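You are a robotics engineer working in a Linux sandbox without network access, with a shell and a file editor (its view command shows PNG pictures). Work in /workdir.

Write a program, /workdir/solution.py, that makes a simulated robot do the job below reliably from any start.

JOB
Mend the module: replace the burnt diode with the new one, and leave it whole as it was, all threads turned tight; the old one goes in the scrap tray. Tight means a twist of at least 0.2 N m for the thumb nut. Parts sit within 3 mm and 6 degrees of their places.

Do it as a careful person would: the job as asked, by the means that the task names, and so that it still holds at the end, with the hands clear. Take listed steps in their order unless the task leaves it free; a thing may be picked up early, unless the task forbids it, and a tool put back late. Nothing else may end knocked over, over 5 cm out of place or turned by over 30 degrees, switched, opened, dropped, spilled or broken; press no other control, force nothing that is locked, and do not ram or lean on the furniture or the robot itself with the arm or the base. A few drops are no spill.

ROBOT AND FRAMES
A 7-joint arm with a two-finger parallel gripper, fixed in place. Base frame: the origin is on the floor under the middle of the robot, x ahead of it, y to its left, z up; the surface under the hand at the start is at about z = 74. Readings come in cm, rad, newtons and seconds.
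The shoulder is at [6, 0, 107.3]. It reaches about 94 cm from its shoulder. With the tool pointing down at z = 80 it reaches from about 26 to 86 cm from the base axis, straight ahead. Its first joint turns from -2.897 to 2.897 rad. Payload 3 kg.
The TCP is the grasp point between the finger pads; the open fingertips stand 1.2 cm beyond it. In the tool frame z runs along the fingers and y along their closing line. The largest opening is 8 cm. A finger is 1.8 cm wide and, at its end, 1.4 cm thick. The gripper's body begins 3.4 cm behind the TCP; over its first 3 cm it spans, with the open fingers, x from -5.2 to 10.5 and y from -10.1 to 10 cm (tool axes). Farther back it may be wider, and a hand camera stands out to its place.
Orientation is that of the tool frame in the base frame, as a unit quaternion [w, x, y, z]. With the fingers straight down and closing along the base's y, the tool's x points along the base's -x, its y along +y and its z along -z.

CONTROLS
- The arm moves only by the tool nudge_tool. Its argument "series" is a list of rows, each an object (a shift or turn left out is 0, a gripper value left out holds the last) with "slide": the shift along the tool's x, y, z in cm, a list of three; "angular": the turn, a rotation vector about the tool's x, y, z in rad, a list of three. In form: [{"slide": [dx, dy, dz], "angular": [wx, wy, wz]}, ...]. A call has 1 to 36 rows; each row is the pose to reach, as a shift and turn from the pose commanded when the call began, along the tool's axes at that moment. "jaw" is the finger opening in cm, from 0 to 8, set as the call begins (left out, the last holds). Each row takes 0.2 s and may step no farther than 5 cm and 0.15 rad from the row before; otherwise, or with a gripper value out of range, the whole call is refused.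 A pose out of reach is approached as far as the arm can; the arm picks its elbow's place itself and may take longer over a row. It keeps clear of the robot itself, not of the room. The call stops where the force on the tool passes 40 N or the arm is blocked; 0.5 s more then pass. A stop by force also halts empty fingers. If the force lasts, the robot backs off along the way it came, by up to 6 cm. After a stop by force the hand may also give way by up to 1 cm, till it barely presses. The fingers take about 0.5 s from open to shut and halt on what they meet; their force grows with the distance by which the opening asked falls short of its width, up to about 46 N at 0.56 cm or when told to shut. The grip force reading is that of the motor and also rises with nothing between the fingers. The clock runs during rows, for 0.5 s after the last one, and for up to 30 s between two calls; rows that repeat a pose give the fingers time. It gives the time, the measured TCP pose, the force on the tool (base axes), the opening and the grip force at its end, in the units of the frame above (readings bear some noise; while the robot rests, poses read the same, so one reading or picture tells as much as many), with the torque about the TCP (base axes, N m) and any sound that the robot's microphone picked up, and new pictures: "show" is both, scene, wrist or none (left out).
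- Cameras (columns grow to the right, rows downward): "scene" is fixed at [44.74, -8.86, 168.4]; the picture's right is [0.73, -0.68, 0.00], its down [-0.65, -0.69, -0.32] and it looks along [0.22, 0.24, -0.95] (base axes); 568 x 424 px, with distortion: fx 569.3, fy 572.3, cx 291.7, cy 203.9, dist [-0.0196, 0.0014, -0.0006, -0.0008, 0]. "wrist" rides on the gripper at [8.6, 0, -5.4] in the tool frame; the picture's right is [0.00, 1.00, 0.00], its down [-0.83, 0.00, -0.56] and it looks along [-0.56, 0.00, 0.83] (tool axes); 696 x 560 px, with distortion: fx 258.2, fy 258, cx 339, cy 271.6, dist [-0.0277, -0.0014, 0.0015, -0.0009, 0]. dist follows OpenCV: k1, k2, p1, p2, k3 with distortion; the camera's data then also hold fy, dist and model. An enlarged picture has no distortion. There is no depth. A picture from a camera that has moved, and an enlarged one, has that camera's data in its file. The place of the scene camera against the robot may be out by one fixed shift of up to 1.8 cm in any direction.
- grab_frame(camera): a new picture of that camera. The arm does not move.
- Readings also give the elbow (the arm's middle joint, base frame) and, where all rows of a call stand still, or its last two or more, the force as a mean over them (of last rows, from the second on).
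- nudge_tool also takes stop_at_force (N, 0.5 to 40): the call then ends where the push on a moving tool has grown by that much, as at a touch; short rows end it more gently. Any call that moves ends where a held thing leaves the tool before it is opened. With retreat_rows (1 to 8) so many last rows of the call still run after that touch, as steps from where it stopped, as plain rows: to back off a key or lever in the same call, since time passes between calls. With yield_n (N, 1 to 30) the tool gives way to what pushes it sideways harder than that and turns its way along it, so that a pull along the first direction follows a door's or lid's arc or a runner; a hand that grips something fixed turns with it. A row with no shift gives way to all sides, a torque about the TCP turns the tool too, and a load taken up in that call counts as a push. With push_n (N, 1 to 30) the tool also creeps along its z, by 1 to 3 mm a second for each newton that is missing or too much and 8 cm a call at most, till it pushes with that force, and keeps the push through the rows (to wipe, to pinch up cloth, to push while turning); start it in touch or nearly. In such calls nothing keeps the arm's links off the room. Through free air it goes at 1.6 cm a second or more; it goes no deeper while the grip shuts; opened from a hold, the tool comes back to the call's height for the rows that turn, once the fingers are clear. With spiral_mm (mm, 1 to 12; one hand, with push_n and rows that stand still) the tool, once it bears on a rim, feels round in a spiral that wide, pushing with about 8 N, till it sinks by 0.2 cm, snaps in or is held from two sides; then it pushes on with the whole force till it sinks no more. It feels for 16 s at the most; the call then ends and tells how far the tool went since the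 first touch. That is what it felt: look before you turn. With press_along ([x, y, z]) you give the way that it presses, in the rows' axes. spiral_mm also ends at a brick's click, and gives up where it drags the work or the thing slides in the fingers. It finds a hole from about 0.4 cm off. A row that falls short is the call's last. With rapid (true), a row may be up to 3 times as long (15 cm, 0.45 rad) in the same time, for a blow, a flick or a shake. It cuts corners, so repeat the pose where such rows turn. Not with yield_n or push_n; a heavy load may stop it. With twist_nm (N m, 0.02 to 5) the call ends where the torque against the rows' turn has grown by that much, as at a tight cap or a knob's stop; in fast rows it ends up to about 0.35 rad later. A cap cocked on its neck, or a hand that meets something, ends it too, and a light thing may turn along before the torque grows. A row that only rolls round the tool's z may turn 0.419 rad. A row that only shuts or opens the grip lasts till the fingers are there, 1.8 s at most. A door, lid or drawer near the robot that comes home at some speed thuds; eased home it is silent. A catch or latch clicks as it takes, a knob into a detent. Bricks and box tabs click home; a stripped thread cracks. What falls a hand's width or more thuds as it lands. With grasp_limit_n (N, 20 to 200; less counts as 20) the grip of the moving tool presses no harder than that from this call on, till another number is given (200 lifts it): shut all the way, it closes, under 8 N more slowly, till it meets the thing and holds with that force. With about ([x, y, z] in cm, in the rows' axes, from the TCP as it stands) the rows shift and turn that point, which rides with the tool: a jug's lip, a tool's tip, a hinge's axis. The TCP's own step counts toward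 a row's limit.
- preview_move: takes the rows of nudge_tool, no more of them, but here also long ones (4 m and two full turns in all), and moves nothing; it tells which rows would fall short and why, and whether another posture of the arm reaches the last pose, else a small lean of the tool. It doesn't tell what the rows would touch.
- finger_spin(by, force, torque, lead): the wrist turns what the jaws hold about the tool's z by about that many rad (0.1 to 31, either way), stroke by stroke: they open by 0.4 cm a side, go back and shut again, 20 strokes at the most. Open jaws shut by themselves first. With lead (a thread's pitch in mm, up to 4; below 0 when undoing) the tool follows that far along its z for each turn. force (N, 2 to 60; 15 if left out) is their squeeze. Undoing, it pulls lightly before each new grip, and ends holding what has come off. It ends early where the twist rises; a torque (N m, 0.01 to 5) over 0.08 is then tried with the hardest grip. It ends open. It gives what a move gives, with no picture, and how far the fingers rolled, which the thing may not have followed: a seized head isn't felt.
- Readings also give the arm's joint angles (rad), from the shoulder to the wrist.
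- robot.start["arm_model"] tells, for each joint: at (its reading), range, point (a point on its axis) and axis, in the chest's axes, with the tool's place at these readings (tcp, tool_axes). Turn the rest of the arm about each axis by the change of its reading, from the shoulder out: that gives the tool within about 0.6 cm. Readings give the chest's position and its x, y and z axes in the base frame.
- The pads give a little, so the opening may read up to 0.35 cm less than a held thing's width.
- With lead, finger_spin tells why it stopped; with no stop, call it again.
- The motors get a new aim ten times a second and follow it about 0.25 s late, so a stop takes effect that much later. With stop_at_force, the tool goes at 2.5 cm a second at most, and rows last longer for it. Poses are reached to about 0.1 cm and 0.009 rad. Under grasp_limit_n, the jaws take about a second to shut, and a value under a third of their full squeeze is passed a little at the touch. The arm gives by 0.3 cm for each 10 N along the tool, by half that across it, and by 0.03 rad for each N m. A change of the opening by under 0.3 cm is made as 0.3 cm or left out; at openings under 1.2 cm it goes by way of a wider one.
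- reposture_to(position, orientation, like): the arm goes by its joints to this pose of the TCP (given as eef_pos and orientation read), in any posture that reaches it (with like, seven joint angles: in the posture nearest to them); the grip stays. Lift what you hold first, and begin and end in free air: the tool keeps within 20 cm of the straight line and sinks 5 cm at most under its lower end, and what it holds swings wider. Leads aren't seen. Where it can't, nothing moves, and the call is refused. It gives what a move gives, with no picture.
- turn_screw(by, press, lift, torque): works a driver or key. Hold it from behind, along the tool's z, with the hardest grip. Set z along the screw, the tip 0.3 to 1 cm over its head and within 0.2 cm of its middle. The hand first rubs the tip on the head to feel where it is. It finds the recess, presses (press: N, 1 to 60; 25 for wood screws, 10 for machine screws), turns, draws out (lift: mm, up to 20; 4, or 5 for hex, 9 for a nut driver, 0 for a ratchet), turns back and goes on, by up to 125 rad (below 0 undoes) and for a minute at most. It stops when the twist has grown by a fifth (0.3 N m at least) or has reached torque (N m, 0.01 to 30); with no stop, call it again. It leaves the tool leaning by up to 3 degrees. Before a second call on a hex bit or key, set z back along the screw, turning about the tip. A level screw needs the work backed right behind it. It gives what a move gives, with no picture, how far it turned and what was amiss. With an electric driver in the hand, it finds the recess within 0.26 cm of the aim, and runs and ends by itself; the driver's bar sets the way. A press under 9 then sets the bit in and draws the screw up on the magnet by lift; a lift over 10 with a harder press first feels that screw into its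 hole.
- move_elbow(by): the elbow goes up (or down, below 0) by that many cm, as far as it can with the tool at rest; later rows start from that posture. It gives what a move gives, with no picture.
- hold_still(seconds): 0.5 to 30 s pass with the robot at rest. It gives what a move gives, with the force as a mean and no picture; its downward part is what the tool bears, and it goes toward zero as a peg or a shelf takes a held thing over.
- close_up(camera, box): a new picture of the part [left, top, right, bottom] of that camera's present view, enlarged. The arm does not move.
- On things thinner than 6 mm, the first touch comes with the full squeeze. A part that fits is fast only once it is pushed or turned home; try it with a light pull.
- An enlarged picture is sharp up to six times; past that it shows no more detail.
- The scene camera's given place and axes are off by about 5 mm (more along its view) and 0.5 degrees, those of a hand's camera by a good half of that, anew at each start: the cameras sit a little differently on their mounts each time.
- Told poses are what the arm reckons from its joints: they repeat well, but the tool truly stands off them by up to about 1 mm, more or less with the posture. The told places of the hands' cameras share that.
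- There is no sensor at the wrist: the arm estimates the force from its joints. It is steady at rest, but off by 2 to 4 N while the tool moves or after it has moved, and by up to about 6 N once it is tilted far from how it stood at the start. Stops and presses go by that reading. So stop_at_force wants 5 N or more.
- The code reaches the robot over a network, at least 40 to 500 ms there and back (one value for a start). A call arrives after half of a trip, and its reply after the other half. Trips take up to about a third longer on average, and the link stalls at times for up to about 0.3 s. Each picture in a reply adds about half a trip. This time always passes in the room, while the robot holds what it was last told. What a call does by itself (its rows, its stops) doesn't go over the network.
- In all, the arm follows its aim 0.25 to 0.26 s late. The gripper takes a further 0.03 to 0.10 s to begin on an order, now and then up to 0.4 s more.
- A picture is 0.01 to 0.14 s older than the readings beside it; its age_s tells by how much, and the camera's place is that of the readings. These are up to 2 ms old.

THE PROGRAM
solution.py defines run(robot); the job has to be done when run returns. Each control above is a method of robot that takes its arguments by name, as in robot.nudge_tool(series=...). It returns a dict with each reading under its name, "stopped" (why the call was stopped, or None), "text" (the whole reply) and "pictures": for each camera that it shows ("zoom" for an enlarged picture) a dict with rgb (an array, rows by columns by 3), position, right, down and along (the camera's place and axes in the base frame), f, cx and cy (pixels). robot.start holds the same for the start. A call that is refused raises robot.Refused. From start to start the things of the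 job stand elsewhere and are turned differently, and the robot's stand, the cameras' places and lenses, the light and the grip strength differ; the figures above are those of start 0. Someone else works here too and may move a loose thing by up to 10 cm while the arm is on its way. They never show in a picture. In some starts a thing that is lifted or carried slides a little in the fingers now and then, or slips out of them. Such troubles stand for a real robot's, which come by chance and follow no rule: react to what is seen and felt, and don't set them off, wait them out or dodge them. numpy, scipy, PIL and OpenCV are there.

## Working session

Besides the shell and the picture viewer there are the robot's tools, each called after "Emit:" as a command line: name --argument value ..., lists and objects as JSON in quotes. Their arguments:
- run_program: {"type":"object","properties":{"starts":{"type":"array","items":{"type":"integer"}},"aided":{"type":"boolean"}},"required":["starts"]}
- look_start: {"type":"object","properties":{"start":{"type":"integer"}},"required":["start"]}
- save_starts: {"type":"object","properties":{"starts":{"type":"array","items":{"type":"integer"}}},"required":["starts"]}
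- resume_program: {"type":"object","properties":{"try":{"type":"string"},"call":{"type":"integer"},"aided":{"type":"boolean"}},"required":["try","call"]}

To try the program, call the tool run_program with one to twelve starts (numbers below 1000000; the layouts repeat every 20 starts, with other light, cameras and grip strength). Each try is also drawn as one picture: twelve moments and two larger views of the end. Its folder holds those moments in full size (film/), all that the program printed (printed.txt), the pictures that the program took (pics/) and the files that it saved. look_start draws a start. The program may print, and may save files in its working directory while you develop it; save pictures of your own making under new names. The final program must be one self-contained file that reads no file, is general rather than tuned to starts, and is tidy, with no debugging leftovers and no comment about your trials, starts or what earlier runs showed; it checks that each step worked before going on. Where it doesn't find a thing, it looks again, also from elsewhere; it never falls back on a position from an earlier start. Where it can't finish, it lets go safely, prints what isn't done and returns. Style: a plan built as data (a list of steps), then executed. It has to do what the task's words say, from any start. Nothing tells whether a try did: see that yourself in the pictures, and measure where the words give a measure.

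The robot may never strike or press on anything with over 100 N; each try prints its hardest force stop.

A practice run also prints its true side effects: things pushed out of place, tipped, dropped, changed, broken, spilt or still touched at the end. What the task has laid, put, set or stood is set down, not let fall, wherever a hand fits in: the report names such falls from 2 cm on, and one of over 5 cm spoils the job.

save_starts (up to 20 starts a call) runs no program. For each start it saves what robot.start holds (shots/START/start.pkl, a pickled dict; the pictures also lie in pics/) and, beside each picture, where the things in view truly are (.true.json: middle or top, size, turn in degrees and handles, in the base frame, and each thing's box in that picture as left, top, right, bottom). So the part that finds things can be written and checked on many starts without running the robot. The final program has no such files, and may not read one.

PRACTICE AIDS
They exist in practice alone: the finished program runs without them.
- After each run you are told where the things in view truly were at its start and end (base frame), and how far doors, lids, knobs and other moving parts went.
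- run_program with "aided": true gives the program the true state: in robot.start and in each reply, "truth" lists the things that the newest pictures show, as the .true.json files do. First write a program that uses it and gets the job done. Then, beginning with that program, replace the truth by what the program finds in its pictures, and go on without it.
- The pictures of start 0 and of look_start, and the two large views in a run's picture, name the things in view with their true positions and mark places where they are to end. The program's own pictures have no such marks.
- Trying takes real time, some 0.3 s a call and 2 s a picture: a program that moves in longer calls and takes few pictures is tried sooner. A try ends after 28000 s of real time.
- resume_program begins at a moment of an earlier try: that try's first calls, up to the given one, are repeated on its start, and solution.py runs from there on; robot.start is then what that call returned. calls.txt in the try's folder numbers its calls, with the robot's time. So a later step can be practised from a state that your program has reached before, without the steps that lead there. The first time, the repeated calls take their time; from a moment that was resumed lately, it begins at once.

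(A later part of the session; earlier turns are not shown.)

```bash
cd /workdir; cat src/g_job.py
```

```text
# ---------------------------------------------------------------------------------------------
# The work
# ---------------------------------------------------------------------------------------------

STROKE = 4.6
STROKE_ADVANCE = THREAD_PITCH * STROKE / (2 * np.pi)
NUT_WIDTH, NUT_SQUEEZE = NUT.lines[0].width, 2.3
NUT_OPENING = NUT_WIDTH + FINGER_PLAY
TIGHTENING_TORQUE = 0.4
LIGHT_PUSH, FIRM_PUSH = 8, 24
HEAVIEST_LOAD = 7.5                             # N; more than any part weighs, less than the module


class Job:
    """Each step takes up from whatever state it finds, and ends with an empty hand."""

    def __init__(self, robot):
        self.arm = Arm(robot)
        self.bench = Bench(self.arm)
        self.eyes = Eyes(robot, self.bench)
        self.module = self.bench.module

    # ----- picking and placing

    def lose(self, thing):
        """Note that a thing is not where it was thought to be."""
        thing.put(thing.frame)
        thing.known = False

    def reach_for(self, thing, grip):
        """Bring the open fingers down round a thing."""
        self.bench.travel(grip.approach, grip.opening)
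        if self.arm.feel_down(grip.tool, up=upward(grip.tool)) > 0.3:
            self.lose(thing)
            raise Trouble(f"the fingers met something on their way to the {thing.name}")

    def seize(self, thing, grip):
        """Shut the fingers on a thing and lift it clear."""
        self.arm.set_jaw(0)
        if abs(self.arm.opening - grip.width + 0.08) > 0.3:
            self.lose(thing)
            self.let_go(grip.opening)
            raise Trouble(f"the fingers missed the {thing.name}")
        miss = (inverse(grip.tool) @ self.arm.frame)[:3, 3] * (1, 0, 1)
        thing.put(self.arm.frame @ inverse(grip.hold @ shift(*miss)), self.arm)
        self.arm.carrying = True
        self.lift()

    def lift(self):
        """Raise what is held clear of its surroundings, unless the module comes up with it."""
        thing, start = self.bench.held, self.arm.aim
        room = self.bench.room([start], self.arm.opening, margin=0.5)[0]
        self.arm.follow(eased(self.arm.line_to(shift(z=np.clip(1.2 - room, 2, 8)) @ start), step=0.6))
        if self.arm.halted or self.arm.load > HEAVIEST_LOAD:
            self.arm.feel_down(start)
            self.lose(thing)
            self.let_go(min(self.arm.opening + FINGER_PLAY, 8))
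            raise Trouble(f"the {thing.name} is stuck")

    def let_go(self, opening):
        self.arm.set_jaw(opening)
        self.arm.move(shift(*HOVER * upward(self.arm.aim)) @ self.arm.aim, step=1.0)

    def pick(self, thing, places=None):
        for _ in range(5):
            self.locate(thing)
            if thing.base is self.module:
                self.eyes.inspect()
            else:
                before, grip = thing.frame, self.bench.plan_grip(thing, places)
                self.bench.travel(grip.approach, min(grip.opening + 2, 8))
                if not self.eyes.check(thing) or gap(before, thing.frame)[0] > 0.5:
                    continue
            grip = self.bench.plan_grip(thing, places)
            self.reach_for(thing, grip)
            self.seize(thing, grip)
            return
        raise Trouble(f"the {thing.name} does not stay in one place")

    def hover(self, thing, places, height):
        """Hold a thing so high over the best of some places. Gives that place, or None if none suits its hold."""
        for _ in range(3):
            goal, before = self.bench.choose(thing, places), thing.local
            if goal is None:
                return None
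            self.bench.travel(shift(z=height) @ goal @ inverse(thing.local))
            if not self.eyes.check_in_hand(thing):
                raise Trouble(f"the {thing.name} has turned in the fingers")
            if gap(before, thing.local)[1] < 0.05:
                break
        return goal

    def bring(self, thing, places, height):
        """Fetch a thing to above one of some places, changing grip on the way where that is needed."""
        for _ in range(8):
            if not self.bench.held:
                self.locate(thing)
                if places.base is self.module and thing.base is None:
                    self.eyes.inspect()
                self.pick(thing, places)
            goal = self.hover(thing, places, height)
            if goal is not None:
                return goal
            if may_pivot(thing.kind, inverse(thing.local)):
                self.pivot(thing)
            else:
                self.set_down(thing, self.bench.stopovers(thing, places))
        raise Trouble(f"no grip on the {thing.name} suits its place")

    def lower(self, thing, goal):
        """Sink a held thing on to a place till it bears. Gives how far above the place it has stopped."""
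        return self.arm.feel_down(goal @ inverse(thing.local), beyond=0.7)

    def stand(self, thing, goal):
        """Bring a held thing to bear on the level place under it."""
        if self.lower(thing, goal) > 0.6:
            raise Trouble(f"something is in the way under the {thing.name}")

    def leave(self, thing, goal):
        """Let go of a thing that bears on a place. If it tips from there, it has to be looked for."""
        opening, rest = thing.kind.opening(inverse(thing.local)), self.bench.settled(thing, [goal])[0]
        thing.put(rest)
        thing.known = gap(rest, goal)[1] < 0.1 and not (thing.kind.on_pins and tilt_of(rest) < 0.1)
        self.let_go(opening)

    def pivot(self, diode):
        """Stand a diode on its pins and turn the loosened fingers upright round it."""
        line = diode.kind.lines[0]
        hold = min(holds_of(diode.kind, [0.0], [line]), key=lambda hold: gap(hold, inverse(diode.local))[1])
        goal = self.hover(diode, self.bench.footings(diode, hold), HOVER - 1)
        if goal is None:
            raise Trouble(f"there is no place to stand the {diode.name} on")
        self.stand(diode, goal)
        diode.put(goal)
        diode.known = False
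        self.arm.set_jaw(line.width + 0.45)
        self.arm.move(goal @ hold, step=0.5)
        self.seize(diode, Grip(goal @ hold, hold, line.width, line.width + FINGER_PLAY))

    def set_down(self, thing, places):
        goal = self.hover(thing, places, HOVER - 1)
        if goal is None:
            raise Trouble(f"the {thing.name} can't be set down as it is held")
        self.stand(thing, goal)
        self.leave(thing, goal)
        self.locate(thing)

    def put_aside(self, thing):
        if not self.bench.held:
            self.pick(thing)
        self.set_down(thing, self.bench.parking(thing))

    def clear_box_of(self, part):
        """If a part has fallen on the box, put it aside."""
        self.locate(part)
        points = placed(inverse(self.module.frame) @ part.frame, surface(part.kind.bounds, 0.5))
        if part.base is None and (np.abs(points) < BOX_BASE[1])[:, :2].all(1).any():
            self.put_aside(part)

    def seat(self, part, places, height, force):
        """Fetch a part and lower it on to the module. If it stops short, push it, then feel round and press it home."""
        self.clear_box_of(part)
        goal = self.bring(part, places, height)
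        self.eyes.confirm_module()

        def left():
            return part.frame[2, 3] - goal[2, 3]

        self.lower(part, goal)
        if left() > 0.15:
            self.arm.press_down(LIGHT_PUSH)
        if left() > 0.15:
            self.arm.press_down(force, spiral_mm=3)
        if part.kind in (LID, SINK):
            self.lower(part, shift(z=-left()) @ part.frame)
        if abs(left()) > 0.22:
            self.eyes.check_in_hand(part)
        if abs(left()) > 0.22:
            raise Trouble(f"the {part.name} does not go home")

    # ----- nuts

    def over_stud(self, nut, roll):
        return upright_tool(nut.middle + GRIP_DEPTH * UP, roll)

    def swing_back(self, nut, angle):
        """Roll the open fingers round a nut, ready for the next stroke."""
        self.arm.stroke(angle, nut.middle + GRIP_DEPTH * UP, NUT_OPENING)
        self.arm.trim()

    def turn(self, nut, angle, squeeze=NUT_SQUEEZE):
        """One stroke on a nut; an angle below 0 undoes it."""
        nut.local = shift(z=-STROKE_ADVANCE * angle / STROKE) @ nut.local
        self.arm.stroke(angle, nut.middle + GRIP_DEPTH * UP, squeeze)
        if abs(self.arm.opening - NUT_WIDTH) > 0.3:
            self.lose(nut)
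            raise Trouble(f"the fingers missed the {nut.name}")

    def unscrew(self, nut):
        self.eyes.inspect()
        hold = holds_of(NUT, [0.0])[0]
        self.reach_for(nut, Grip(self.over_stud(nut, STROKE / 2), hold, NUT_WIDTH, NUT_OPENING))
        squeeze = 0
        while nut.local[2, 3] + STROKE_ADVANCE < NUT_FREE:
            self.turn(nut, -STROKE, squeeze)
            self.swing_back(nut, STROKE)
            squeeze = NUT_SQUEEZE
        for _ in range(6):
            self.arm.move(self.over_stud(nut, STROKE / 2))
            if "come off" in self.arm.spin_fingers(by=-10, force=30, lead=-10 * THREAD_PITCH):
                self.seize(nut, Grip(self.arm.frame, hold, NUT_WIDTH, NUT_OPENING))
                return
        raise Trouble(f"the {nut.name} does not come off")

    def start_thread(self, nut):
        """Set a nut on its stud and give it the first stroke, about its own axis."""
        free = shift(z=NUT_FREE - NUT_SEAT) @ nut.seat
        places = Places(self.module, np.array([free @ spin(turn) for turn in NUT.twins]),
                        most_lean=0.15, best_roll=0.3 - STROKE / 2)
        self.seat(nut, places, 2.0, LIGHT_PUSH)
        self.module.put(shift(*(nut.frame - self.module.frame @ free)[:2, 3]) @ self.module.frame)
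        tool, axis = self.arm.aim, nut.middle
        angle = STROKE / 2 - posture(tool)[2]
        shares = np.linspace(0, 1, int(angle / 0.14) + 2)[1:]
        self.arm.follow([shift(z=-0.08 - STROKE_ADVANCE * share) @ turn_about(axis, -angle * share * UP) @ tool
                         for share in shares])
        nut.put(self.module.frame @ shift(z=-STROKE_ADVANCE * angle / STROKE) @ free, self.module)
        self.arm.set_jaw(NUT_OPENING)
        self.arm.move(self.over_stud(nut, STROKE / 2))

    def run_down(self, nut):
        """Turn a started nut down and tight."""
        while nut.local[2, 3] - STROKE_ADVANCE > NUT_SEAT:
            self.swing_back(nut, -STROKE)
            self.turn(nut, STROKE)
        self.swing_back(nut, -STROKE)
        nut.local = nut.seat
        for _ in range(5):
            self.arm.move(self.over_stud(nut, -STROKE / 2))
            told = self.arm.spin_fingers(by=12, force=50, lead=10 * THREAD_PITCH, torque=TIGHTENING_TORQUE)
            if "twist at the wrist rose" in told or "turns too hard" in told:
                self.let_go(NUT_OPENING)
                return
        raise Trouble(f"the {nut.name} does not come tight")

    # ----- the steps of the plan

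    def survey(self):
        self.eyes.survey()

    def locate(self, thing):
        if not thing.known:
            self.eyes.find(thing)

    def take_off_nut(self, nut):
        self.locate(nut)
        if nut.base is self.module:
            self.unscrew(nut)
        self.put_aside(nut)

    def read_sink(self):
        sink = self.bench["heat sink"]
        sink.mount(self.module, shift(z=SINK_SEAT))
        if not self.eyes.sits_right(sink):
            self.lose(sink)
            self.locate(sink)

    def read_diodes(self):
        self.eyes.read_diodes()

    def scrap(self, diode):
        tray = self.bench["scrap tray"]
        lies = [spin(turn) @ diode.kind.resting(rest) for turn in np.arange(8) * np.pi / 4 for rest in diode.kind.rests]
        for _ in range(5):
            self.locate(tray)
            self.locate(diode)
            if diode.base is None and (np.abs(placed(inverse(tray.frame), diode.middle)) < TRAY.bounds[1]).all():
                return
            before = tray.frame
            goal = self.bring(diode, Places(tray, shift(z=TRAY_FLOOR) @ np.array(lies)), HOVER + 1)
            tray.known = self.eyes.spot_large(tray, [self.eyes.wide()])
            if tray.known and gap(before, tray.frame)[0] < 1.5:
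                self.stand(diode, goal)
                self.leave(diode, goal)
                diode.known = False
        raise Trouble(f"the {diode.name} is not in the tray")

    def verify(self, part):
        if not self.eyes.sits_right(part):
            self.lose(part)
            raise Trouble(f"the {part.name} does not sit right")

    def fit(self, part, force):
        self.seat(part, Places(self.module, part.seat[None], most_lean=0.25), STUD_TOP + 0.8 - part.seat[2, 3], force)
        opening = part.kind.opening(inverse(part.local))
        part.mount(self.module, part.seat)
        self.let_go(opening)
        self.verify(part)

    def screw_on(self, nut):
        self.locate(nut)
        if nut.base is self.module:
            self.take_off_nut(nut)
        self.start_thread(nut)
        self.run_down(nut)
        self.verify(nut)

    def withdraw(self):
        point = self.arm.aim[:3, 3] * (0.8, 0.8, 0) + (TABLE + 25) * UP
        self.bench.travel(upright_tool(point, np.clip(self.arm.roll, -2, 2)))

    # ----- after a trouble

    def lay_down(self, thing):
        """Lower a thing on to a free spot however it sits in the fingers."""
        spots, _ = self.bench.free_spots(thing, yaw_of(inverse(self.module.frame) @ thing.frame))
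        for spot in self.module.frame @ spots[:1]:
            self.bench.travel(shift(*spot[:3, 3] + 7 * UP - thing.middle) @ self.arm.aim)
        self.arm.feel_down(shift(z=TABLE + 1.3 - self.arm.aim[2, 3]) @ self.arm.aim)

    def recover(self, may_hold_on):
        """Get back into free air, with an empty hand or with a part that is seen to be well held."""
        thing = self.bench.held
        if self.arm.carrying:
            self.lift()
            if may_hold_on and self.eyes.check_in_hand(thing):
                self.eyes.inspect()
                return
            if attempt(self.put_aside, thing, troubles=Trouble):
                return
        if self.arm.carrying:
            self.lay_down(thing)
        if self.bench.held:
            self.lose(thing)
        self.let_go(min(self.arm.opening + FINGER_PLAY, 8))


@dataclass
class Step:
    words: str
    action: object
    thing: str = None
    settings: tuple = ()


PLAN = [
    Step("survey the table", Job.survey),
    Step("find the scrap tray", Job.locate, "scrap tray"),
    Step("find the new diode", Job.locate, "new diode"),
    Step("take off the first thumb nut", Job.take_off_nut, "first nut"),
    Step("take off the second thumb nut", Job.take_off_nut, "second nut"),
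    Step("take off the lid", Job.put_aside, "lid"),
    Step("look at the heat sink", Job.read_sink),
    Step("take off the heat sink", Job.put_aside, "heat sink"),
    Step("look at the diodes", Job.read_diodes),
    Step("put the burnt diode in the scrap tray", Job.scrap, "burnt diode"),
    Step("plug in the new diode", Job.fit, "new diode", (FIRM_PUSH,)),
    Step("put the heat sink back", Job.fit, "heat sink", (LIGHT_PUSH,)),
    Step("put the lid back", Job.fit, "lid", (LIGHT_PUSH,)),
    Step("screw the second thumb nut on tight", Job.screw_on, "second nut"),
    Step("screw the first thumb nut on tight", Job.screw_on, "first nut"),
]
ATTEMPTS = 6


def attempt(action, *arguments, troubles):
    """Tells whether an action went through; prints why if it did not."""
    try:
        action(*arguments)
    except troubles as trouble:
        print(f"  trouble: {trouble}")
        return False
    return True


def carry_out(job, step, troubles):
    things = [job.bench[step.thing]] if step.thing else []
    for count in range(ATTEMPTS):
        if attempt(step.action, job, *things, *step.settings, troubles=troubles):
            return True
        if not any(attempt(job.recover, count % 2 + again == 0, troubles=troubles) for again in range(ATTEMPTS)):
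            break
    return False


def run(robot):
    job, troubles = Job(robot), (Trouble, robot.Refused)
    for index, step in enumerate(PLAN):
        print(step.words)
        if not carry_out(job, step, troubles):
            print("Not done: " + "; ".join(later.words for later in PLAN[index:]))
            break
    else:
        print("The module is mended.")
    attempt(job.withdraw, troubles=troubles)
```

```bash
cd /workdir; cat src/f_eyes.py
```

```text
# ---------------------------------------------------------------------------------------------
# Looking for things
# ---------------------------------------------------------------------------------------------

ENOUGH_EDGES = 0.5
ENOUGH_COLOUR = 0.5
ENOUGH_LIKENESS = 0.25
ENOUGH_PROOF = 1.0                              # edges and likeness together


class Eyes:
    """Takes the camera to where it can see, and keeps the bench up to date with what it sees."""

    def __init__(self, robot, bench):
        self.robot, self.bench, self.arm, self.module = robot, bench, bench.arm, bench.module
        self.lens = View(robot.start["pictures"]["wrist"])
        self.on_tool = inverse(self.arm.frame) @ self.lens.told
        self.mounting = np.eye(4)
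        self.white = {camera: guess_white(picture["rgb"]) for camera, picture in robot.start["pictures"].items()}

    def _view(self, picture, but=None):
        hiders = [(self.arm.frame, box) for box in (PALM, *finger_boxes(self.arm.opening))]
        if self.bench.held not in (None, but):
            hiders.append((self.bench.held.frame, grown(self.bench.held.kind.bounds, 0.2)))
        return View(picture, self.white["wrist"], self.mounting, hiders)

    def scene(self):
        return View(self.robot.grab_frame(camera="scene")["pictures"]["scene"], self.white["scene"])

    def wide(self):
        return self._view(self.robot.grab_frame(camera="wrist")["pictures"]["wrist"])

    def close(self, points, but=None):
        """An enlarged wrist picture that takes in some points."""
        pixels = self.lens.pixels(placed(inverse(self.arm.frame @ self.on_tool @ self.mounting), points))
        low, high = (np.clip(pick(pixels, 0), 0, self.lens.size) for pick in (np.min, np.max))
        size = self.lens.size * np.clip(((high - low) / self.lens.size).max(), 1 / 6, 0.9)
        corner = np.clip((low + high - size) / 2, 0, self.lens.size - size)
        box = [int(value) for value in (*corner, *corner + size)]
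        return self._view(self.robot.close_up(camera="wrist", box=box)["pictures"]["zoom"], but)

    def close_to(self, thing, margin):
        return self.close(placed(thing.frame, corners(grown(thing.kind.bounds, margin))), thing)

    def hiders(self, *but):
        return [(thing.frame, box) for thing in self.bench.standing(*but) for box in thing.kind.shape.boxes]

    # ----- the module and its surroundings

    def _module_in(self, view):
        seeds = blobs(view, MODULE, TABLE + 3) + blobs(view, NUT, TABLE + 6)
        seeds = [seed for index, seed in enumerate(seeds) if length(seed - SHOULDER) < 105
                 and all(length((seed - other)[:2]) > 4 for other in seeds[:index])]
        found = [search_colours([view], MODULE.shape, (*seed[:2], TABLE, 0), (7, 7, 0, np.pi / 2)) for seed in seeds]
        return max(found, key=lambda pair: pair[1], default=(None, 0.0))

    def _set_module(self, frame):
        """Of the module's two like poses, take the one nearer its last, or else facing away from the robot."""
        ahead = frame[:3, 3] - SHOULDER if self.module.local is None else self.module.frame[:3, 1]
        self.module.put(frame if frame[:3, 1] @ ahead > 0 else frame @ spin(np.pi))

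    def find_module(self):
        here = bearing(self.arm.frame[:3, 3])
        for turn in (None, -0.7, 0.7, -1.3, 1.3, 0.0):
            if turn is not None:
                self.bench.travel(upright_tool(placed(spin(np.clip(here + turn, -2, 2)), (48, 0, TABLE + 32)), 0.8))
            frame, score = max(map(self._module_in, (self.scene(), self.wide())), key=lambda pair: pair[1])
            if score < ENOUGH_COLOUR + 0.05:
                continue
            self._set_module(frame)
            self.bench.travel(self.over_box(22, -np.pi / 2))
            view = self.wide()
            frame, score = search_colours([view], MODULE.shape, (*frame[:3, 3], yaw_of(frame)), (4, 4, 0, 0.15))
            if score > ENOUGH_COLOUR:
                self._set_module(frame)
                self._measure_white(view)
                return
        raise Trouble("the module is not to be seen")

    def _measure_white(self, view):
        pixels = view.project(placed(self.module.frame, MODULE.shape.patches[0][1]))
        column, row = np.rint(pixels[view.colour_at("pale", pixels) > 0]).astype(int).T
        self.white["wrist"] = np.percentile(view.picture["rgb"][row, column], 70, axis=0)

    def over_box(self, height, turn=0.0):
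        """Above the box, facing along it or turned from that."""
        point = placed(self.module.frame, (0, 0, height))
        tools = np.array([tool_at([*point, yaw_of(self.module.frame) + side, 0, 0]) for side in (0, np.pi)])
        return turn_about(point, turn * UP) @ tools[np.abs(posture(tools)[2]).argmin()]

    def look_round(self):
        """Pictures from above the box in all directions: wide ones, and enlarged ones of the box."""
        wide, close = [], []
        for roll in np.linspace(2.3, -2.3, 4):
            self.bench.travel(upright_tool(placed(self.module.frame, (0, 0, 20)), roll))
            wide.append(self.wide())
            close.append(self.close(placed(self.module.frame, corners(grown(BOX_SPACE, 1.0)))))
        return wide, close

    def survey(self):
        """Find the module, learn from it how the wrist camera sits, and map what stands round it."""
        self.find_module()
        wide, close = self.look_round()
        lid = self.bench["lid"]
        seats = np.array([shift(z=LID_SEAT) @ spin(turn) for turn in (0, np.pi)])
        lid.mount(self.module, seats[colour_score(close, LID.shape, self.module.frame @ seats).argmax()])
        for name, stud in zip(("first nut", "second nut"), STUDS):
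            self.bench[name].mount(self.module, shift(stud, 0, NUT_SEAT))
        self.bench.travel(self.over_box(12))
        close.append(self.close(placed(self.module.frame, corners(BOX_SPACE))))
        shape, guess = self.bench.assembly(), self.module.frame
        numbers, share = fit_edges(
            [(view, shape, lambda n, told=view.told: inverse(nudged(told, n[:6])) @ nudged(guess, n[6:]))
             for view in close], (0.45, 0.45, 0.45, 0.009, 0.009, 0.009, 0.6, 0.6, 0, 0, 0, 0.025))
        if share < ENOUGH_EDGES:
            raise Trouble("the box does not look as a closed box should")
        self.mounting = nudged(np.eye(4), numbers)
        self.module.put(nudged(guess, numbers[6:]))
        self.map_table([View(view.picture, self.white["wrist"], self.mounting, view.hiders) for view in wide])

    def map_table(self, views):
        """Note the bare table and the large things in wide pictures, and where the new diode seems to be."""
        self.bench.overviews = views
        behind = (*placed(self.module.frame, (0, 24, 0)), yaw_of(self.module.frame))
        frame, score = search_colours(views, LEAFLET.shape, behind, (18, 18, 0, 0.5), trials=5000)
        if score > ENOUGH_COLOUR / 2:
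            self.bench["leaflet"].put(frame)
        for name in ("scrap tray", "holder"):
            self.spot_large(self.bench[name], views)
        diode = self.bench["new diode"]
        if diode.local is None:
            spots = flat(self.spots(diode, view) for view in views)
            votes = [sum(length(spot - other) < 1.5 for other in spots) + self._alone(spot, views) for spot in spots]
            if spots:
                diode.local = shift(*spots[np.argmax(votes)][:2], TABLE)

    def _alone(self, spot, views):
        """2 where there is table all round a spot, less where there is not."""
        around = spot * (1, 1, 0) + np.array([point for point, *_ in ring(2.5, TABLE, 16)])
        return 2 * np.max([view.colour_at("table", view.project(around)) for view in views], 0).mean()

    def spot_large(self, thing, views):
        """Find the tray or the holder in wide pictures by its colour. Tells whether it was found."""
        found = [search_colours([view], thing.kind.shape, (*spot[:2], TABLE, 0), (3, 3, 0, np.pi / 2))
                 for view in views for spot in self.spots(thing, view)]
        frame, score = max(found, key=lambda pair: pair[1], default=(None, 0.0))
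        if score > ENOUGH_COLOUR:
            thing.put(frame)
        return score > ENOUGH_COLOUR

    def spots(self, thing, view):
        """Points in reach where a picture has a thing's colour and no other thing accounts for it."""
        others = self.bench.standing(thing)
        relief, spots = Relief(others), []
        for foot in blobs(view, thing.kind, TABLE):
            ray = np.linspace(view.eye, foot, 1000)
            spot = ray[np.argmax(ray[:, 2] < relief.at(ray) + max(thing.kind.middle, 0.1))]
            if not any(length((spot - other.middle)[:2]) < 1.6 for other in others if other.kind.lines):
                spots.append(spot)
        spots = np.reshape(spots, (-1, 3))
        return list(spots[self.bench.open_ground(spots)])

    def inspect(self):
        """Look at the box from above and bring the module's pose up to date. Gives the picture."""
        for _ in range(4):
            before = self.module.frame
            self.bench.travel(self.over_box(12))
            view = self.close(placed(before, corners(BOX_SPACE)))
            frame, share = fit_pose([view], self.bench.assembly(), before, (0.7, 0.7, 0, 0, 0, 0.05))
            if share < ENOUGH_EDGES:
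                self.find_module()
                continue
            self.module.put(frame)
            if gap(before, frame)[0] < 0.5:
                return view
        raise Trouble("the box does not look as it should")

    def inspect_twice(self):
        """Pictures of the box from its end and from its side."""
        views = [self.inspect()]
        self.bench.travel(self.over_box(12, -np.pi / 2))
        return views + [self.close(placed(self.module.frame, corners(BOX_SPACE)))]

    def confirm_module(self):
        """With a part in the hand: see that the module still lies where it lay."""
        frame, share = fit_pose([self.wide()], self.bench.assembly(), self.module.frame, (1, 1, 0, 0, 0, 0.05))
        if share < ENOUGH_EDGES / 2 or gap(frame, self.module.frame)[0] > 0.5:
            self.find_module()
            raise Trouble("the module has moved")

    def read_diodes(self):
        """Tell the burnt diode from the sound ones, and which way their stripes point."""
        views = self.inspect_twice()
        seats = np.array([[shift(x, 0, DIODE_SEAT) @ spin(turn) for turn in (0, np.pi)] for x in SOCKETS])
        ways = colour_score(views, BURNT_DIODE.shape, self.module.frame @ seats.reshape(-1, 4, 4)).reshape(-1, 2)
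        top = face(block(1.6, 1.1, 0, 2.7), 2, 1, 0.1)
        burns = np.array([np.mean([view.colour_at("burnt", view.project(placed(self.module.frame @ seat, top))) > 0
                                   for view in views]) for seat in seats[:, 0]])
        order = np.argsort(-burns)
        if burns[order[0]] < 2 * burns[order[1]] + 0.05:
            raise Trouble("no diode stands out as burnt")
        for name, socket in zip(("burnt diode", "sound diode", "other sound diode"), order):
            self.bench[name].mount(self.module, seats[socket, ways[socket].argmax()])
        self.bench["new diode"].seat = seats[order[0], ways[order[1:]].sum(0).argmax()]

    def sits_right(self, part):
        """Tells whether a part is seen to sit on the module as it should."""
        views = self.inspect_twice()
        turns = (0.05, 0.05, 0.0 if part.kind is NUT else 0.05)
        frame, share = fit_pose(views, part.kind.shape, part.frame, (0.3, 0.3, 0.6, *turns), self.hiders(part))
        distance, angle = gap(frame, self.module.frame @ part.seat)
        return share > ENOUGH_EDGES and distance < 0.25 and angle < 0.09

    # ----- loose things

    def _fit_loose(self, views, thing, guess, reach, turn):
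        """Fit a thing that lies about so. Gives its pose, the share of edges found and its colour score."""
        kind, upright = thing.kind, tilt_of(guess) < 0.6
        turn = 0.0 if kind is NUT and upright else turn
        spreads, pivot = [(reach, reach, 0, 0, 0, turn)], shift(*placed(guess, (0, 0, kind.middle)))
        if kind.on_pins and upright:
            spreads, pivot = [*spreads, (reach, reach, 0, 0.3, 0, turn)], stood_up(guess)
        frame, share = fit_simplest(views, kind.shape, guess, spreads, self.hiders(thing), pivot)
        return frame, share, colour_score(views, kind.shape, frame[None])[0]

    def check(self, thing):
        """From where the hand is, bring a loose thing's pose up to date. Tells whether it was seen."""
        turn = 0.7 / max(length(thing.kind.bounds[1]), 4)
        frame, share, score = self._fit_loose([self.close_to(thing, 1.0)], thing, thing.frame, 0.7, turn)
        thing.known = share > ENOUGH_EDGES and score > 0.6 * ENOUGH_COLOUR
        if thing.known:
            thing.put(frame)
        return thing.known

    def check_in_hand(self, thing):
        """Bring up to date how a thing sits in the fingers. Tells whether that could be seen."""
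        pivot = self.arm.frame @ shift(*placed(thing.local, (0, 0, thing.kind.middle)))
        spreads = np.outer((0.12, 0.4, 1), (0.6, 0.1, 0.6, 0.0, 0.2, 0.0 if thing.kind is NUT else 0.04))
        frame, share = fit_simplest([self.close_to(thing, 0.8)], thing.kind.shape, thing.frame, spreads, pivot=pivot)
        if share > ENOUGH_EDGES:
            thing.put(frame, self.arm)
        return share > ENOUGH_EDGES

    def _search_areas(self, thing):
        """Where and how widely to look: where a thing was, where the scene camera shows its like, all round."""
        last = self.module.middle if thing.local is None else thing.middle
        if thing.local is not None:
            yield from ((last, reach) for reach in (4, 8, 13))
        spots = sorted(self.spots(thing, self.scene()), key=lambda spot: length(spot - last))
        yield from ((spot, 5) for spot in spots[:3])
        around = placed(self.module.frame, lattice((-33, -11, 11, 33), (-11, 11), [0.0]))
        yield from ((point, 13) for point in sorted(around, key=lambda point: length(point - last)))

    def _two_views(self, point, height, reach):
        """Enlarged pictures from two sides of what lies within some reach of a point."""
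        views = []
        for turn in (-0.6, 0.9):
            station = self.bench.lookout(point, height, bearing(point) + turn)
            if station is not None:
                self.bench.travel(station)
                views.append(self.close(point + corners(block(2 * reach, 2 * reach, -1.5, 2.0))))
        return views

    def find(self, thing):
        """Search the table for a loose thing."""
        thing.known = False
        size = length(thing.kind.bounds[1, :2])
        for point, reach in self._search_areas(thing):
            point = np.array([*point[:2], TABLE + 1])
            views = self._two_views(point, 7 + reach + size / 2, reach + size / 3)
            if not thing.kind.lines:
                if self.spot_large(thing, views):
                    return
                continue
            tried = []
            for frame, score in self._guesses(thing, views, point, reach + 3):
                spot = placed(frame, thing.kind.bounds.mean(0))
                if score > ENOUGH_LIKENESS and all(length(spot - other) > 2 for other in tried):
                    tried.append(spot)
                    if self._identify(thing, self._two_views(spot, 9, size + 1.3), frame):
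                        return
        raise Trouble(f"the {thing.name} is not to be seen")

    def _guesses(self, thing, views, point, reach, starts=()):
        """The likeliest few poses of a thing within reach of a point, each with its score."""
        if not views:
            return []
        kind, others, random = thing.kind, self.bench.standing(thing), np.random.default_rng(0)
        clues, relief = [Clues(view, others) for view in views], Relief(others)
        places = (*point, 0) + random.uniform(-1, 1, (int(600 * reach ** 2), 4)) * (reach, reach, 0, np.pi)
        places[:, 2] = relief.at(places) + 0.8
        hued = np.max([view.colour_at(kind.colour, view.project(places[:, :3])) for view in clues], 0) > 0
        places = places[(hued | (kind is LID)) & self.bench.open_ground(places[:, :3])][:int(1000 * kind.bounds[1, 0]) + 3000]
        if thing.seat is not None:
            starts = [*starts, *(shift(z=up) @ self.module.frame @ thing.seat for up in (0, 0.3, 0.6))]
        frames = [*starts, *flat(relief.lay(kind, rest, places) for rest in kind.rests if len(places))]
        if not frames:
            return []

        def score(frames, width, most):
            doubt = relief.oddness(kind, frames) + 0.006 * length(frames[:, :2, 3] - point[:2], axis=1)
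            return likeness(clues, kind.shape, frames, width, most) - min(reach / 8, 1) * doubt

        frames = np.vstack(breed(kind, np.array(frames), score)[:, None] @ kind.lookalikes)
        frames = best_apart(kind, frames, score(frames, 0.1, np.inf), 4)
        return list(zip(frames, score(frames, 0.1, np.inf)))

    def _identify(self, thing, views, guess):
        """Tells whether close pictures show a thing about as guessed; if so, notes just how it lies."""
        kind, fits = thing.kind, []
        relief, hiders = Relief(self.bench.standing(thing)), self.hiders(thing)
        for frame, score in self._guesses(thing, views, placed(guess, kind.bounds.mean(0)), 1.5, [guess]):
            pivot = shift(*placed(frame, kind.bounds.mean(0)))
            turn = 0.3 / length(kind.bounds[1, :2])
            frame = plain_nut(frame) if kind is NUT else frame
            free, share = fit_pose(views, kind.shape, frame, (0.2, 0.2, 0.2, 0.1, turn, turn), hiders, pivot)
            level = self.bench.settled(thing, [free])[0]
            if np.less(gap(level, free), (0.8, 0.35)).all():
                level, level_share = fit_pose(views, kind.shape, level, (0.2, 0.2, 0, 0, 0, turn), hiders, pivot)
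                free, share = (level, level_share) if level_share > share - 0.06 else (free, share)
            fits.append((share + score, share, score, free))
        _, share, score, frame = max(fits, key=lambda fit: fit[0], default=(0, 0, 0, None))
        if share < ENOUGH_EDGES or share + score < ENOUGH_PROOF:
            return False
        self.bench.note(thing, frame)
        return True
```

```bash
cd /workdir; cat src/c_vision.py
```

```text
# ---------------------------------------------------------------------------------------------
# Pictures
# ---------------------------------------------------------------------------------------------


def soft_step(values, middle, width):
    return np.tanh((values - middle) / width)


def guess_white(rgb):
    """How white paper may look in a picture, from the tint of its bright, nearly grey parts."""
    pixels = cv2.blur(rgb.astype(np.float32), (5, 5))[::4, ::4].reshape(-1, 3) + 1
    tint = pixels / pixels[:, 1:2]
    grey = (np.abs(np.log(tint[:, 0] / tint[:, 2]) - 0.05) < 0.25) & (pixels.max(1) < 250)
    if grey.sum() < 50:
        return np.full(3, 190.0)
    return 190.0 * np.median(tint[grey & (pixels[:, 1] >= np.median(pixels[grey, 1]))], axis=0)


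class View:
    """A picture with its camera. Hiders are (pose, box) pairs that stand before the lens."""

    def __init__(self, picture, white=175.0, mounting=np.eye(4), hiders=()):
        self.picture = picture
        self.rgb = (picture["rgb"] * (175.0 / white)).astype(np.float32)
        self.size = np.array(self.rgb.shape[1::-1])
        self.told = np.eye(4)
        axes = np.column_stack([picture[name] for name in ("right", "down", "along")])
        self.told[:3, :3] = Rotation.from_matrix(axes).as_matrix()
        self.told[:3, 3] = picture["position"]
        self.camera = self.told @ mounting
        self.focal = np.array([picture["f"], picture.get("fy", picture["f"])])
        self.centre = np.array([picture["cx"], picture["cy"]])
        self.distortion = picture.get("dist", np.zeros(5))
        self.hiders = list(hiders)

    @property
    def eye(self):
        return self.camera[:3, 3]

    def pixels(self, local):
        """Pixels of points given in the camera's frame."""
        flat = np.clip(local[..., :2] / np.maximum(local[..., 2:], 1e-3), -2.0, 2.0)
        x, y = flat[..., 0], flat[..., 1]
        k1, k2, p1, p2 = self.distortion[:4]
        r2 = x * x + y * y
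        radial = 1 + k1 * r2 + k2 * r2 * r2
        bent = np.stack([x * radial + 2 * p1 * x * y + p2 * (r2 + 2 * x * x),
                         y * radial + p1 * (r2 + 2 * y * y) + 2 * p2 * x * y], -1)
        return bent * self.focal + self.centre

    def project(self, points):
        return self.pixels(placed(inverse(self.camera), points))

    def holds(self, pixels, border=0):
        return ((pixels >= border) & (pixels <= self.size - 1 - border)).all(-1)

    def on_level(self, pixel, z):
        """Where the ray through a pixel meets a level plane, or None."""
        matrix = np.array([[self.focal[0], 0, self.centre[0]], [0, self.focal[1], self.centre[1]], [0, 0, 1]])
        flat = cv2.undistortPoints(np.array([[pixel]], float), matrix, np.array(self.distortion, float))
        ray = self.camera[:3, :3] @ (*flat[0, 0], 1.0)
        return self.eye + ray * (z - self.eye[2]) / ray[2] if ray[2] < -0.2 else None

    def scale_at(self, point):
        """Pixels for each cm at a point."""
        return self.focal[0] / max(placed(inverse(self.camera), point)[2], 1.0)

    def hidden(self, points, hiders=()):
        """Which points lie behind a box."""
        result = np.zeros(len(points), bool)
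        for frame, box in [*self.hiders, *hiders]:
            back = inverse(frame)
            start = placed(back, points)
            ray = placed(back, self.eye) - start
            ray = ray / length(ray, axis=1, keepdims=True) + 1e-9
            crossings = (box[:, None] + np.array([0.03, -0.03])[:, None, None] - start) / ray
            result |= crossings.max(0).min(1) > np.maximum(crossings.min(0).max(1), 0.05)
        return result

    def covered(self, boxes):
        """Which pixels lie within the outline of one of some (pose, box) pairs."""
        mask = np.zeros(self.rgb.shape[:2], np.uint8)
        for frame, box in boxes:
            local = placed(inverse(self.camera) @ frame, lattice(*np.linspace(*box, 5).T))
            if (local[:, 2] > 0.5).sum() > 2:
                pixels = self.pixels(local[local[:, 2] > 0.5])
                cv2.fillConvexPoly(mask, cv2.convexHull(np.rint(pixels).astype(np.int32)), 1)
        return mask > 0

    @cached_property
    def colours(self):
        """By name, how well each pixel suits a colour, from -1 to 1; 0 where it is hidden."""
        smooth = cv2.GaussianBlur(self.rgb, (0, 0), 0.9)
        red, green, blue = np.moveaxis(np.log(smooth + 6), -1, 0)
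        level = smooth.max(-1)
        warmth, yellowness = red - blue, 2 * green - red - blue
        neutral = soft_step(0.2, np.abs(warmth), 0.06)
        gold = np.minimum(soft_step(warmth, 0.8, 0.12), soft_step(yellowness, 0.25, 0.1))
        dark = np.min([soft_step(76, level, 12), -gold, soft_step(0.45, warmth * (level / 50) ** 2, 0.1)], 0)
        burnt = np.minimum(soft_step(red - green, 0.33, 0.06), soft_step(0.1, yellowness, 0.1))
        colours = {
            "gold": gold,
            "not gold": -gold,
            "table": np.min([soft_step(warmth, 0.25, 0.06), -gold, -dark], 0),
            "pale": np.minimum(neutral, soft_step(level, 85, 15)),
            "metal": np.minimum(neutral, soft_step(level, 30, 8)),
            "stripe": np.minimum(soft_step(0.35, np.abs(warmth), 0.08), soft_step(level, 55, 12)),
            "dark": dark,
            "blue": np.minimum(soft_step(-warmth, 0.55, 0.12), soft_step(level, 60, 12)),
            "burnt": burnt,
            "scorched": np.maximum(burnt, dark),
        }
        shown = ~self.covered(self.hiders)
        return {name: value * shown for name, value in colours.items()}

    def read(self, image, pixels, *layers):
        """The values of an image of this picture's size at some pixels; 0 outside it."""
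        column, row = np.moveaxis(np.clip(np.rint(pixels).astype(int), 0, self.size - 1), -1, 0)
        return image[(*layers, row, column)] * self.holds(pixels)

    def colour_at(self, name, pixels):
        return self.read(self.colours[name], pixels)


class Clues(View):
    """A picture's colours and edges, less those that some things at known places account for."""
    WAYS = 8

    def __init__(self, view, things):
        vars(self).update(vars(view), colours=dict(view.colours), nearnesses={})
        for name, likes in (("gold", ["gold"]), ("dark", ["dark", "scorched"])):
            known = self.covered((thing.frame, box) for thing in things if thing.kind.colour in likes
                                 for box in thing.kind.coloured or [thing.kind.bounds])
            self.colours[name] = np.minimum(self.colours[name], np.where(known, 0.3, 1.0))
        self.colours["scorched"] = np.maximum(self.colours["burnt"], self.colours["dark"])
        edges, ways = self._edges()
        edges &= np.take_along_axis(self._outlines(things), np.rint(ways[None]).astype(int) % self.WAYS, 0)[0] == 0
        layers = [edges & (np.abs((ways - way + self.WAYS / 2) % self.WAYS - self.WAYS / 2) < 0.76)
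                  for way in range(self.WAYS)]
        self.gaps = np.array([cv2.distanceTransform(np.uint8(~layer), cv2.DIST_L2, 3) for layer in layers])

    def way_of(self, runs):
        """The directions of lines in the picture, counted in eighths of a half turn."""
        return np.arctan2(runs[..., 1], runs[..., 0]) * self.WAYS / np.pi

    def _edges(self):
        """Which pixels lie on an edge that stands out of the grain, and which way it runs there."""
        grey = cv2.GaussianBlur(self.rgb.mean(2), (0, 0), 1.2)
        slopes = np.array([cv2.Sobel(grey, cv2.CV_32F, *order) for order in ((1, 0), (0, 1))])
        faintest = 2 * np.median(np.hypot(*slopes)) + 0.064 * (grey + 25)
        edges = cv2.Canny(*np.int16(100 * slopes / faintest), 100, 200, L2gradient=True) > 0
        return edges & ~self.covered(self.hiders), self.way_of(np.dstack([-slopes[1], slopes[0]]))

    def _outlines(self, things):
        """For each direction, 1 at the pixels near which one of the things has an edge that runs so."""
        layers = np.zeros((self.WAYS, *self.rgb.shape[:2]), np.uint8)
        for thing in things:
            for shape in (thing.kind.shape, thing.kind.details):
                middles = placed(thing.frame, shape.points)
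                ends = [self.project(placed(thing.frame, shape.points + side * shape.spans)) for side in (-0.5, 0.5)]
                shown = self.holds(ends[0], -100) & ~self.hidden(middles, [(thing.frame, box) for box in shape.boxes])
                for middle, start, end in zip(middles[shown], *np.rint(ends).astype(int)[:, shown].tolist()):
                    way = int(np.floor(self.way_of(np.subtract(end, start))))
                    for layer in (way % self.WAYS, (way + 1) % self.WAYS):
                        cv2.line(layers[layer], start, end, 1, max(4, int(0.35 * self.scale_at(middle))))
        return layers

    def nearness(self, width):
        """For each direction, how near each pixel is to an edge that runs so, less the mean of all directions."""
        width = max(round(width), 1.5)
        if width not in self.nearnesses:
            near = 1 / (1 + (self.gaps / width) ** 2)
            self.nearnesses[width] = near - 0.8 * near.mean(0)
        return self.nearnesses[width]


# ---------------------------------------------------------------------------------------------
# Fitting a shape's edges to pictures
# ---------------------------------------------------------------------------------------------


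class EdgeScan:
    """The edges that a picture shows on short lines across a shape's visible edges."""

    def __init__(self, view, shape, local, reach, hiders):
        frame = view.camera @ local
        world = placed(frame, shape.points)
        sight = view.eye - world
        sight /= length(sight, axis=1, keepdims=True)
        shown = shape.shown(sight @ frame[:3, :3])
        pixels = view.pixels(placed(local, shape.points))
        along = view.pixels(placed(local, shape.points + 0.02 * shape.directions)) - pixels
        self.scale = view.focal[0] / np.maximum(placed(local, shape.points)[:, 2], 1.0)
        keep = shown & view.holds(pixels, 5) & (length(along, axis=1) > 0.004 * self.scale)
        keep[keep] = ~view.hidden(world[keep], [*hiders, *((frame, box) for box in shape.boxes)])
        self.view, self.points, self.start = view, shape.points[keep], pixels[keep]
        self.scale = float(np.median(self.scale[keep])) if keep.any() else 1.0
        along = along[keep] / length(along[keep], axis=1, keepdims=True)
        self.across = along[:, ::-1] * (1, -1)
        self.half = int(np.clip(reach * self.scale, 6, 160)) + 4
        self.strength = self.position = np.zeros((0, 2 * self.half + 1))
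        if keep.any():
            self._read(along)

    def _read(self, along):
        steps = np.arange(-self.half, self.half + 1)
        lines = self.start[:, None] + steps[None, :, None] * self.across[:, None]
        profile = np.mean([cv2.remap(self.view.rgb, (lines + side * along[:, None]).astype(np.float32), None,
                                     cv2.INTER_LINEAR, borderMode=cv2.BORDER_REPLICATE)
                           for side in np.linspace(-3, 3, 5)], 0)
        slope = length(ndimage.gaussian_filter1d(profile, 1.1, axis=1, order=1), axis=2)
        contrast = slope / (ndimage.uniform_filter1d(profile.mean(2), 9, axis=1) + 25)
        before, after = np.roll(slope, 1, 1), np.roll(slope, -1, 1)
        peak = (slope >= before) & (slope > after) & (contrast > 0.022)
        self.strength = np.where(peak, contrast ** 2 / (contrast ** 2 + 0.05 ** 2), 0.0)
        self.position = steps + 0.5 * (before - after) / np.minimum(before - 2 * slope + after, -1e-6)

    def offsets(self, local):
        """How far across its line each sample falls with the shape at this pose, in pixels."""
        return ((self.view.pixels(placed(local, self.points)) - self.start) * self.across).sum(1)

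    def blurred(self, width):
        """Edge strength along each line, each edge spread over a width given in cm."""
        spread = max(width * self.scale, 1.2)
        steps = np.arange(-int(2 * spread), int(2 * spread) + 1)
        fall = -(steps / spread)[None] ** 2 / 2
        return np.exp(ndimage.grey_dilation(np.log(self.strength + 1e-3), structure=fall))

    def nearest(self, offsets, width):
        """For each sample, the miss to the edge that suits it best, and the weight of that match."""
        misses = np.where(self.strength > 0, self.position - offsets[:, None], 1e3)
        weights = self.strength / (1 + (misses / max(width * self.scale, 1.0)) ** 2) ** 2
        best = (np.arange(len(offsets)), weights.argmax(1))
        return misses[best], weights[best]


def fit_edges(sightings, spread, hiders=()):
    """Find the numbers that lay the shapes' edges on the pictures' edges.

    A sighting is (view, shape, placing); placing(numbers) is the shape's pose in the camera's frame.
    Each number starts at 0 and may be out by about its spread. Gives the numbers and the share of
    the visible edges that were found.
    """
    spread = np.array(spread, float)
    free = np.flatnonzero(spread)
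    numbers = np.zeros(len(spread))

    def scanned(reach):
        scans = [(EdgeScan(view, shape, placing(numbers), reach, hiders), placing)
                 for view, shape, placing in sightings]
        return [(scan, placing) for scan, placing in scans if len(scan.points)]

    def slopes(scan, placing):
        here = scan.offsets(placing(numbers))
        steps = np.diag(spread)[free] * 1e-3
        return here, np.column_stack([(scan.offsets(placing(numbers + step)) - here) * 1e3 for step in steps])

    def doubt(scans):
        return max(np.percentile(length(slopes(*pair)[1], axis=1), 80) / pair[0].scale for pair in scans)

    scans = scanned(0.1)
    if sum(len(scan.points) for scan, _ in scans) < 12:
        return numbers, 0.0
    reach = doubt(scans)
    scans = scanned(2.2 * reach)
    numbers[free] = spread[free] * best_match([(scan, slopes(scan, placing)[1]) for scan, placing in scans], reach)
    share = 0.0
    for width in (0.08, 0.04, 0.025):
        scans = scanned(4 * width)
        for _ in range(4 if scans else 0):
            stiffness, pull, found = np.eye(len(free)), -numbers[free] / spread[free], []
            for scan, placing in scans:
                here, slope = slopes(scan, placing)
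                misses, weights = scan.nearest(here, width)
                found.append(weights > 0.12)
                weighted = slope.T * weights / max(width * scan.scale, 1.0) ** 2
                stiffness += weighted @ slope
                pull += weighted @ misses
            numbers[free] += spread[free] * np.linalg.solve(stiffness, pull)
            share = np.concatenate(found).mean()
    return numbers, share


def best_match(scans, reach):
    """Search, from coarse to fine, for the change (in spreads) that puts the most samples on edges."""
    random = np.random.default_rng(0)
    count = scans[0][1].shape[1]
    trials = random.uniform(-1.3, 1.3, (4000, count))
    for step in 0.25 * 0.55 ** np.arange(6):
        score = -(trials ** 2).sum(1) * 0.01 * sum(len(slope) for _, slope in scans) / count
        for scan, slope in scans:
            every = max(1, len(slope) // 250)
            strength = scan.blurred(max(step * reach * 0.6, 0.02))[::every]
            columns = np.clip(np.rint(trials @ slope[::every].T).astype(int) + scan.half, 0, 2 * scan.half)
            score += every * strength[np.arange(len(strength)), columns].sum(1)
        best = trials[np.argsort(-score)[:40]]
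        trials = np.vstack([best, np.repeat(best, 40, 0) + random.normal(0, step * 0.6, (1600, count))])
    return best[0]


def fit_pose(views, shape, guess, spread, hiders=(), pivot=None):
    """The pose near a guess at which a shape suits the pictures, and the share of edges found.

    The spread is of shifts along and turns about the axes of the pivot: level ones if none is given.
    """
    pivot = shift(*guess[:3, 3]) if pivot is None else pivot
    rest = inverse(pivot) @ guess
    sightings = [(view, shape, lambda numbers, base=inverse(view.camera) @ pivot: nudged(base, numbers) @ rest)
                 for view in views]
    numbers, share = fit_edges(sightings, spread, hiders)
    return nudged(pivot, numbers) @ rest, share


def fit_simplest(views, shape, guess, spreads, hiders=(), pivot=None):
    """Of fits with more and more freedom, the first that is about as good as any."""
    fits = [fit_pose(views, shape, guess, spread, hiders, pivot) for spread in spreads]
    best = max(share for _, share in fits)
    return next(fit for fit in fits if fit[1] > best - 0.08)


# ---------------------------------------------------------------------------------------------
# Searching
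# ---------------------------------------------------------------------------------------------


def blobs(view, kind, z):
    """Where on a level plane the picture has spots of a kind's colour and size."""
    mask = cv2.morphologyEx((view.colours[kind.colour] > 0.01).astype(np.uint8), cv2.MORPH_CLOSE, np.ones((2, 2)))
    _, _, stats, centres = cv2.connectedComponentsWithStats(mask)
    spots = []
    for count, centre in zip(stats[1:, cv2.CC_STAT_AREA], centres[1:]):
        point = view.on_level(centre, z) if count >= 10 else None
        if point is not None:
            local = placed(inverse(view.camera), point)
            area = count / view.scale_at(point) ** 2 * local[2] / length(local)
            if kind.area[0] <= area <= kind.area[1]:
                spots.append(point)
    return spots


def colour_score(views, shape, frames, most=np.inf):
    """For each of many poses, how well the shape's colours suit the pictures, from -1 to 1."""
    every = int(sum(len(patch[1]) for patch in shape.patches) / most) + 1
    total, weight = 0.0, 1e-6
    for view in views:
        for colour, points, normal, area in shape.patches:
            world = carried(frames, points[len(points[:every]) // 2::every])
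            sight = view.eye - world.mean(1)
            facing = (frames[:, :3, :3] @ normal * sight).sum(1) / length(sight, axis=1)
            shown = area * len(points) * np.maximum(facing, 0)
            if shown.any():
                total += shown * view.colour_at(colour, view.project(world)).mean(1)
                weight += shown
    return total / weight


def edge_score(clues, shape, frames, width, most):
    """For each of many poses, the share of the shape's edges that pictures show within about a width."""
    some = slice(None, None, int(len(shape.points) / most) + 1)
    total, count = 0.0, 1e-6
    for view in clues:
        local = np.float32(inverse(view.camera) @ frames)
        points, ends = (carried(local, np.float32(shape.points + step * shape.directions)[some]) for step in (0, 0.1))
        sight = -local[:, None, :3, 3] @ local[:, :3, :3]
        shown = shape.shown(sight / length(sight, axis=2, keepdims=True), some)
        ways = np.rint(view.way_of(ends * points[..., 2:] - points * ends[..., 2:])).astype(int) % view.WAYS
        nearness = view.nearness(width * view.scale_at(np.median(frames[:, :3, 3], 0)))
        total += (shown * view.read(nearness, view.pixels(points), ways)).sum(1)
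        count += shown.sum(1)
    return total / count


def likeness(clues, shape, frames, width, most=np.inf):
    """Edges and colours together, judged by so many points at most."""
    return np.concatenate([edge_score(clues, shape, some, width, most) + 0.3 * colour_score(clues, shape, some, most / 2)
                           for some in np.split(frames, range(2000, len(frames), 2000))])


def best_apart(kind, frames, scores, count):
    """Of many poses of a thing, the best few that differ from each other."""
    frames = frames[np.argsort(-scores)[:3000]]
    marks = carried(frames, np.diag(kind.bounds[1] * (kind is not NUT, 0, 1)))
    chosen, left = [], np.ones(len(frames), bool)
    while left.any() and len(chosen) < count:
        chosen.append(left.argmax())
        left &= length(marks - marks[chosen[-1]], axis=2).max(1) > 1.0
    return frames[chosen]


def breed(kind, frames, score):
    """From many poses of a thing, work towards the few that score best. Gives them, the best first."""
    random, size, centre = np.random.default_rng(0), np.ptp(kind.bounds, axis=0), shift(*kind.bounds.mean(0))
    spread = np.array([0.7, 0.7, 0.7, *1.75 / np.hypot(np.roll(size, 1), np.roll(size, 2))])
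    step = 0.25 + 0.025 * size[0]
    tilts = random.normal(0, 2 * step, (len(frames), 6)) * spread * (0, 0, 0, 1, 1, 1)
    frames = np.vstack([frames, frames @ centre @ poses(tilts) @ inverse(centre)])
    frames = best_apart(kind, frames, score(frames, step, 80), 60)
    for count in (40, 30, 20, 12, 8, 6, 5, 4):
        changes = random.normal(0, step, (100, 6)) * spread * (random.random((100, 6)) < 0.6)
        trials = frames[:, None] @ centre @ poses(np.vstack([np.zeros(6), changes])) @ inverse(centre)
        scores = score(trials.reshape(-1, 4, 4), 0.7 * step, 150).reshape(len(frames), -1)
        frames = best_apart(kind, trials[np.arange(len(trials)), scores.argmax(1)], scores.max(1), count)
        step *= 0.75
    return frames


def search_colours(views, shape, place, spread, lying=np.eye(4), trials=1000):
    """The best level pose within a spread of a place (both x, y, z, yaw), and its score."""
    random = np.random.default_rng(0)
    spread = np.array(spread, float)
    places = place + random.uniform(-1, 1, (trials, 4)) * spread
    for step in 0.15 * 0.5 ** np.arange(5):
        scores = colour_score(views, shape, level_poses(places) @ lying)
        best = places[np.argsort(-scores)[:10]]
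        places = np.vstack([best, np.repeat(best, 15, 0) + random.normal(0, step, (150, 4)) * spread])
    return level_poses(best[:1])[0] @ lying, scores.max()
```

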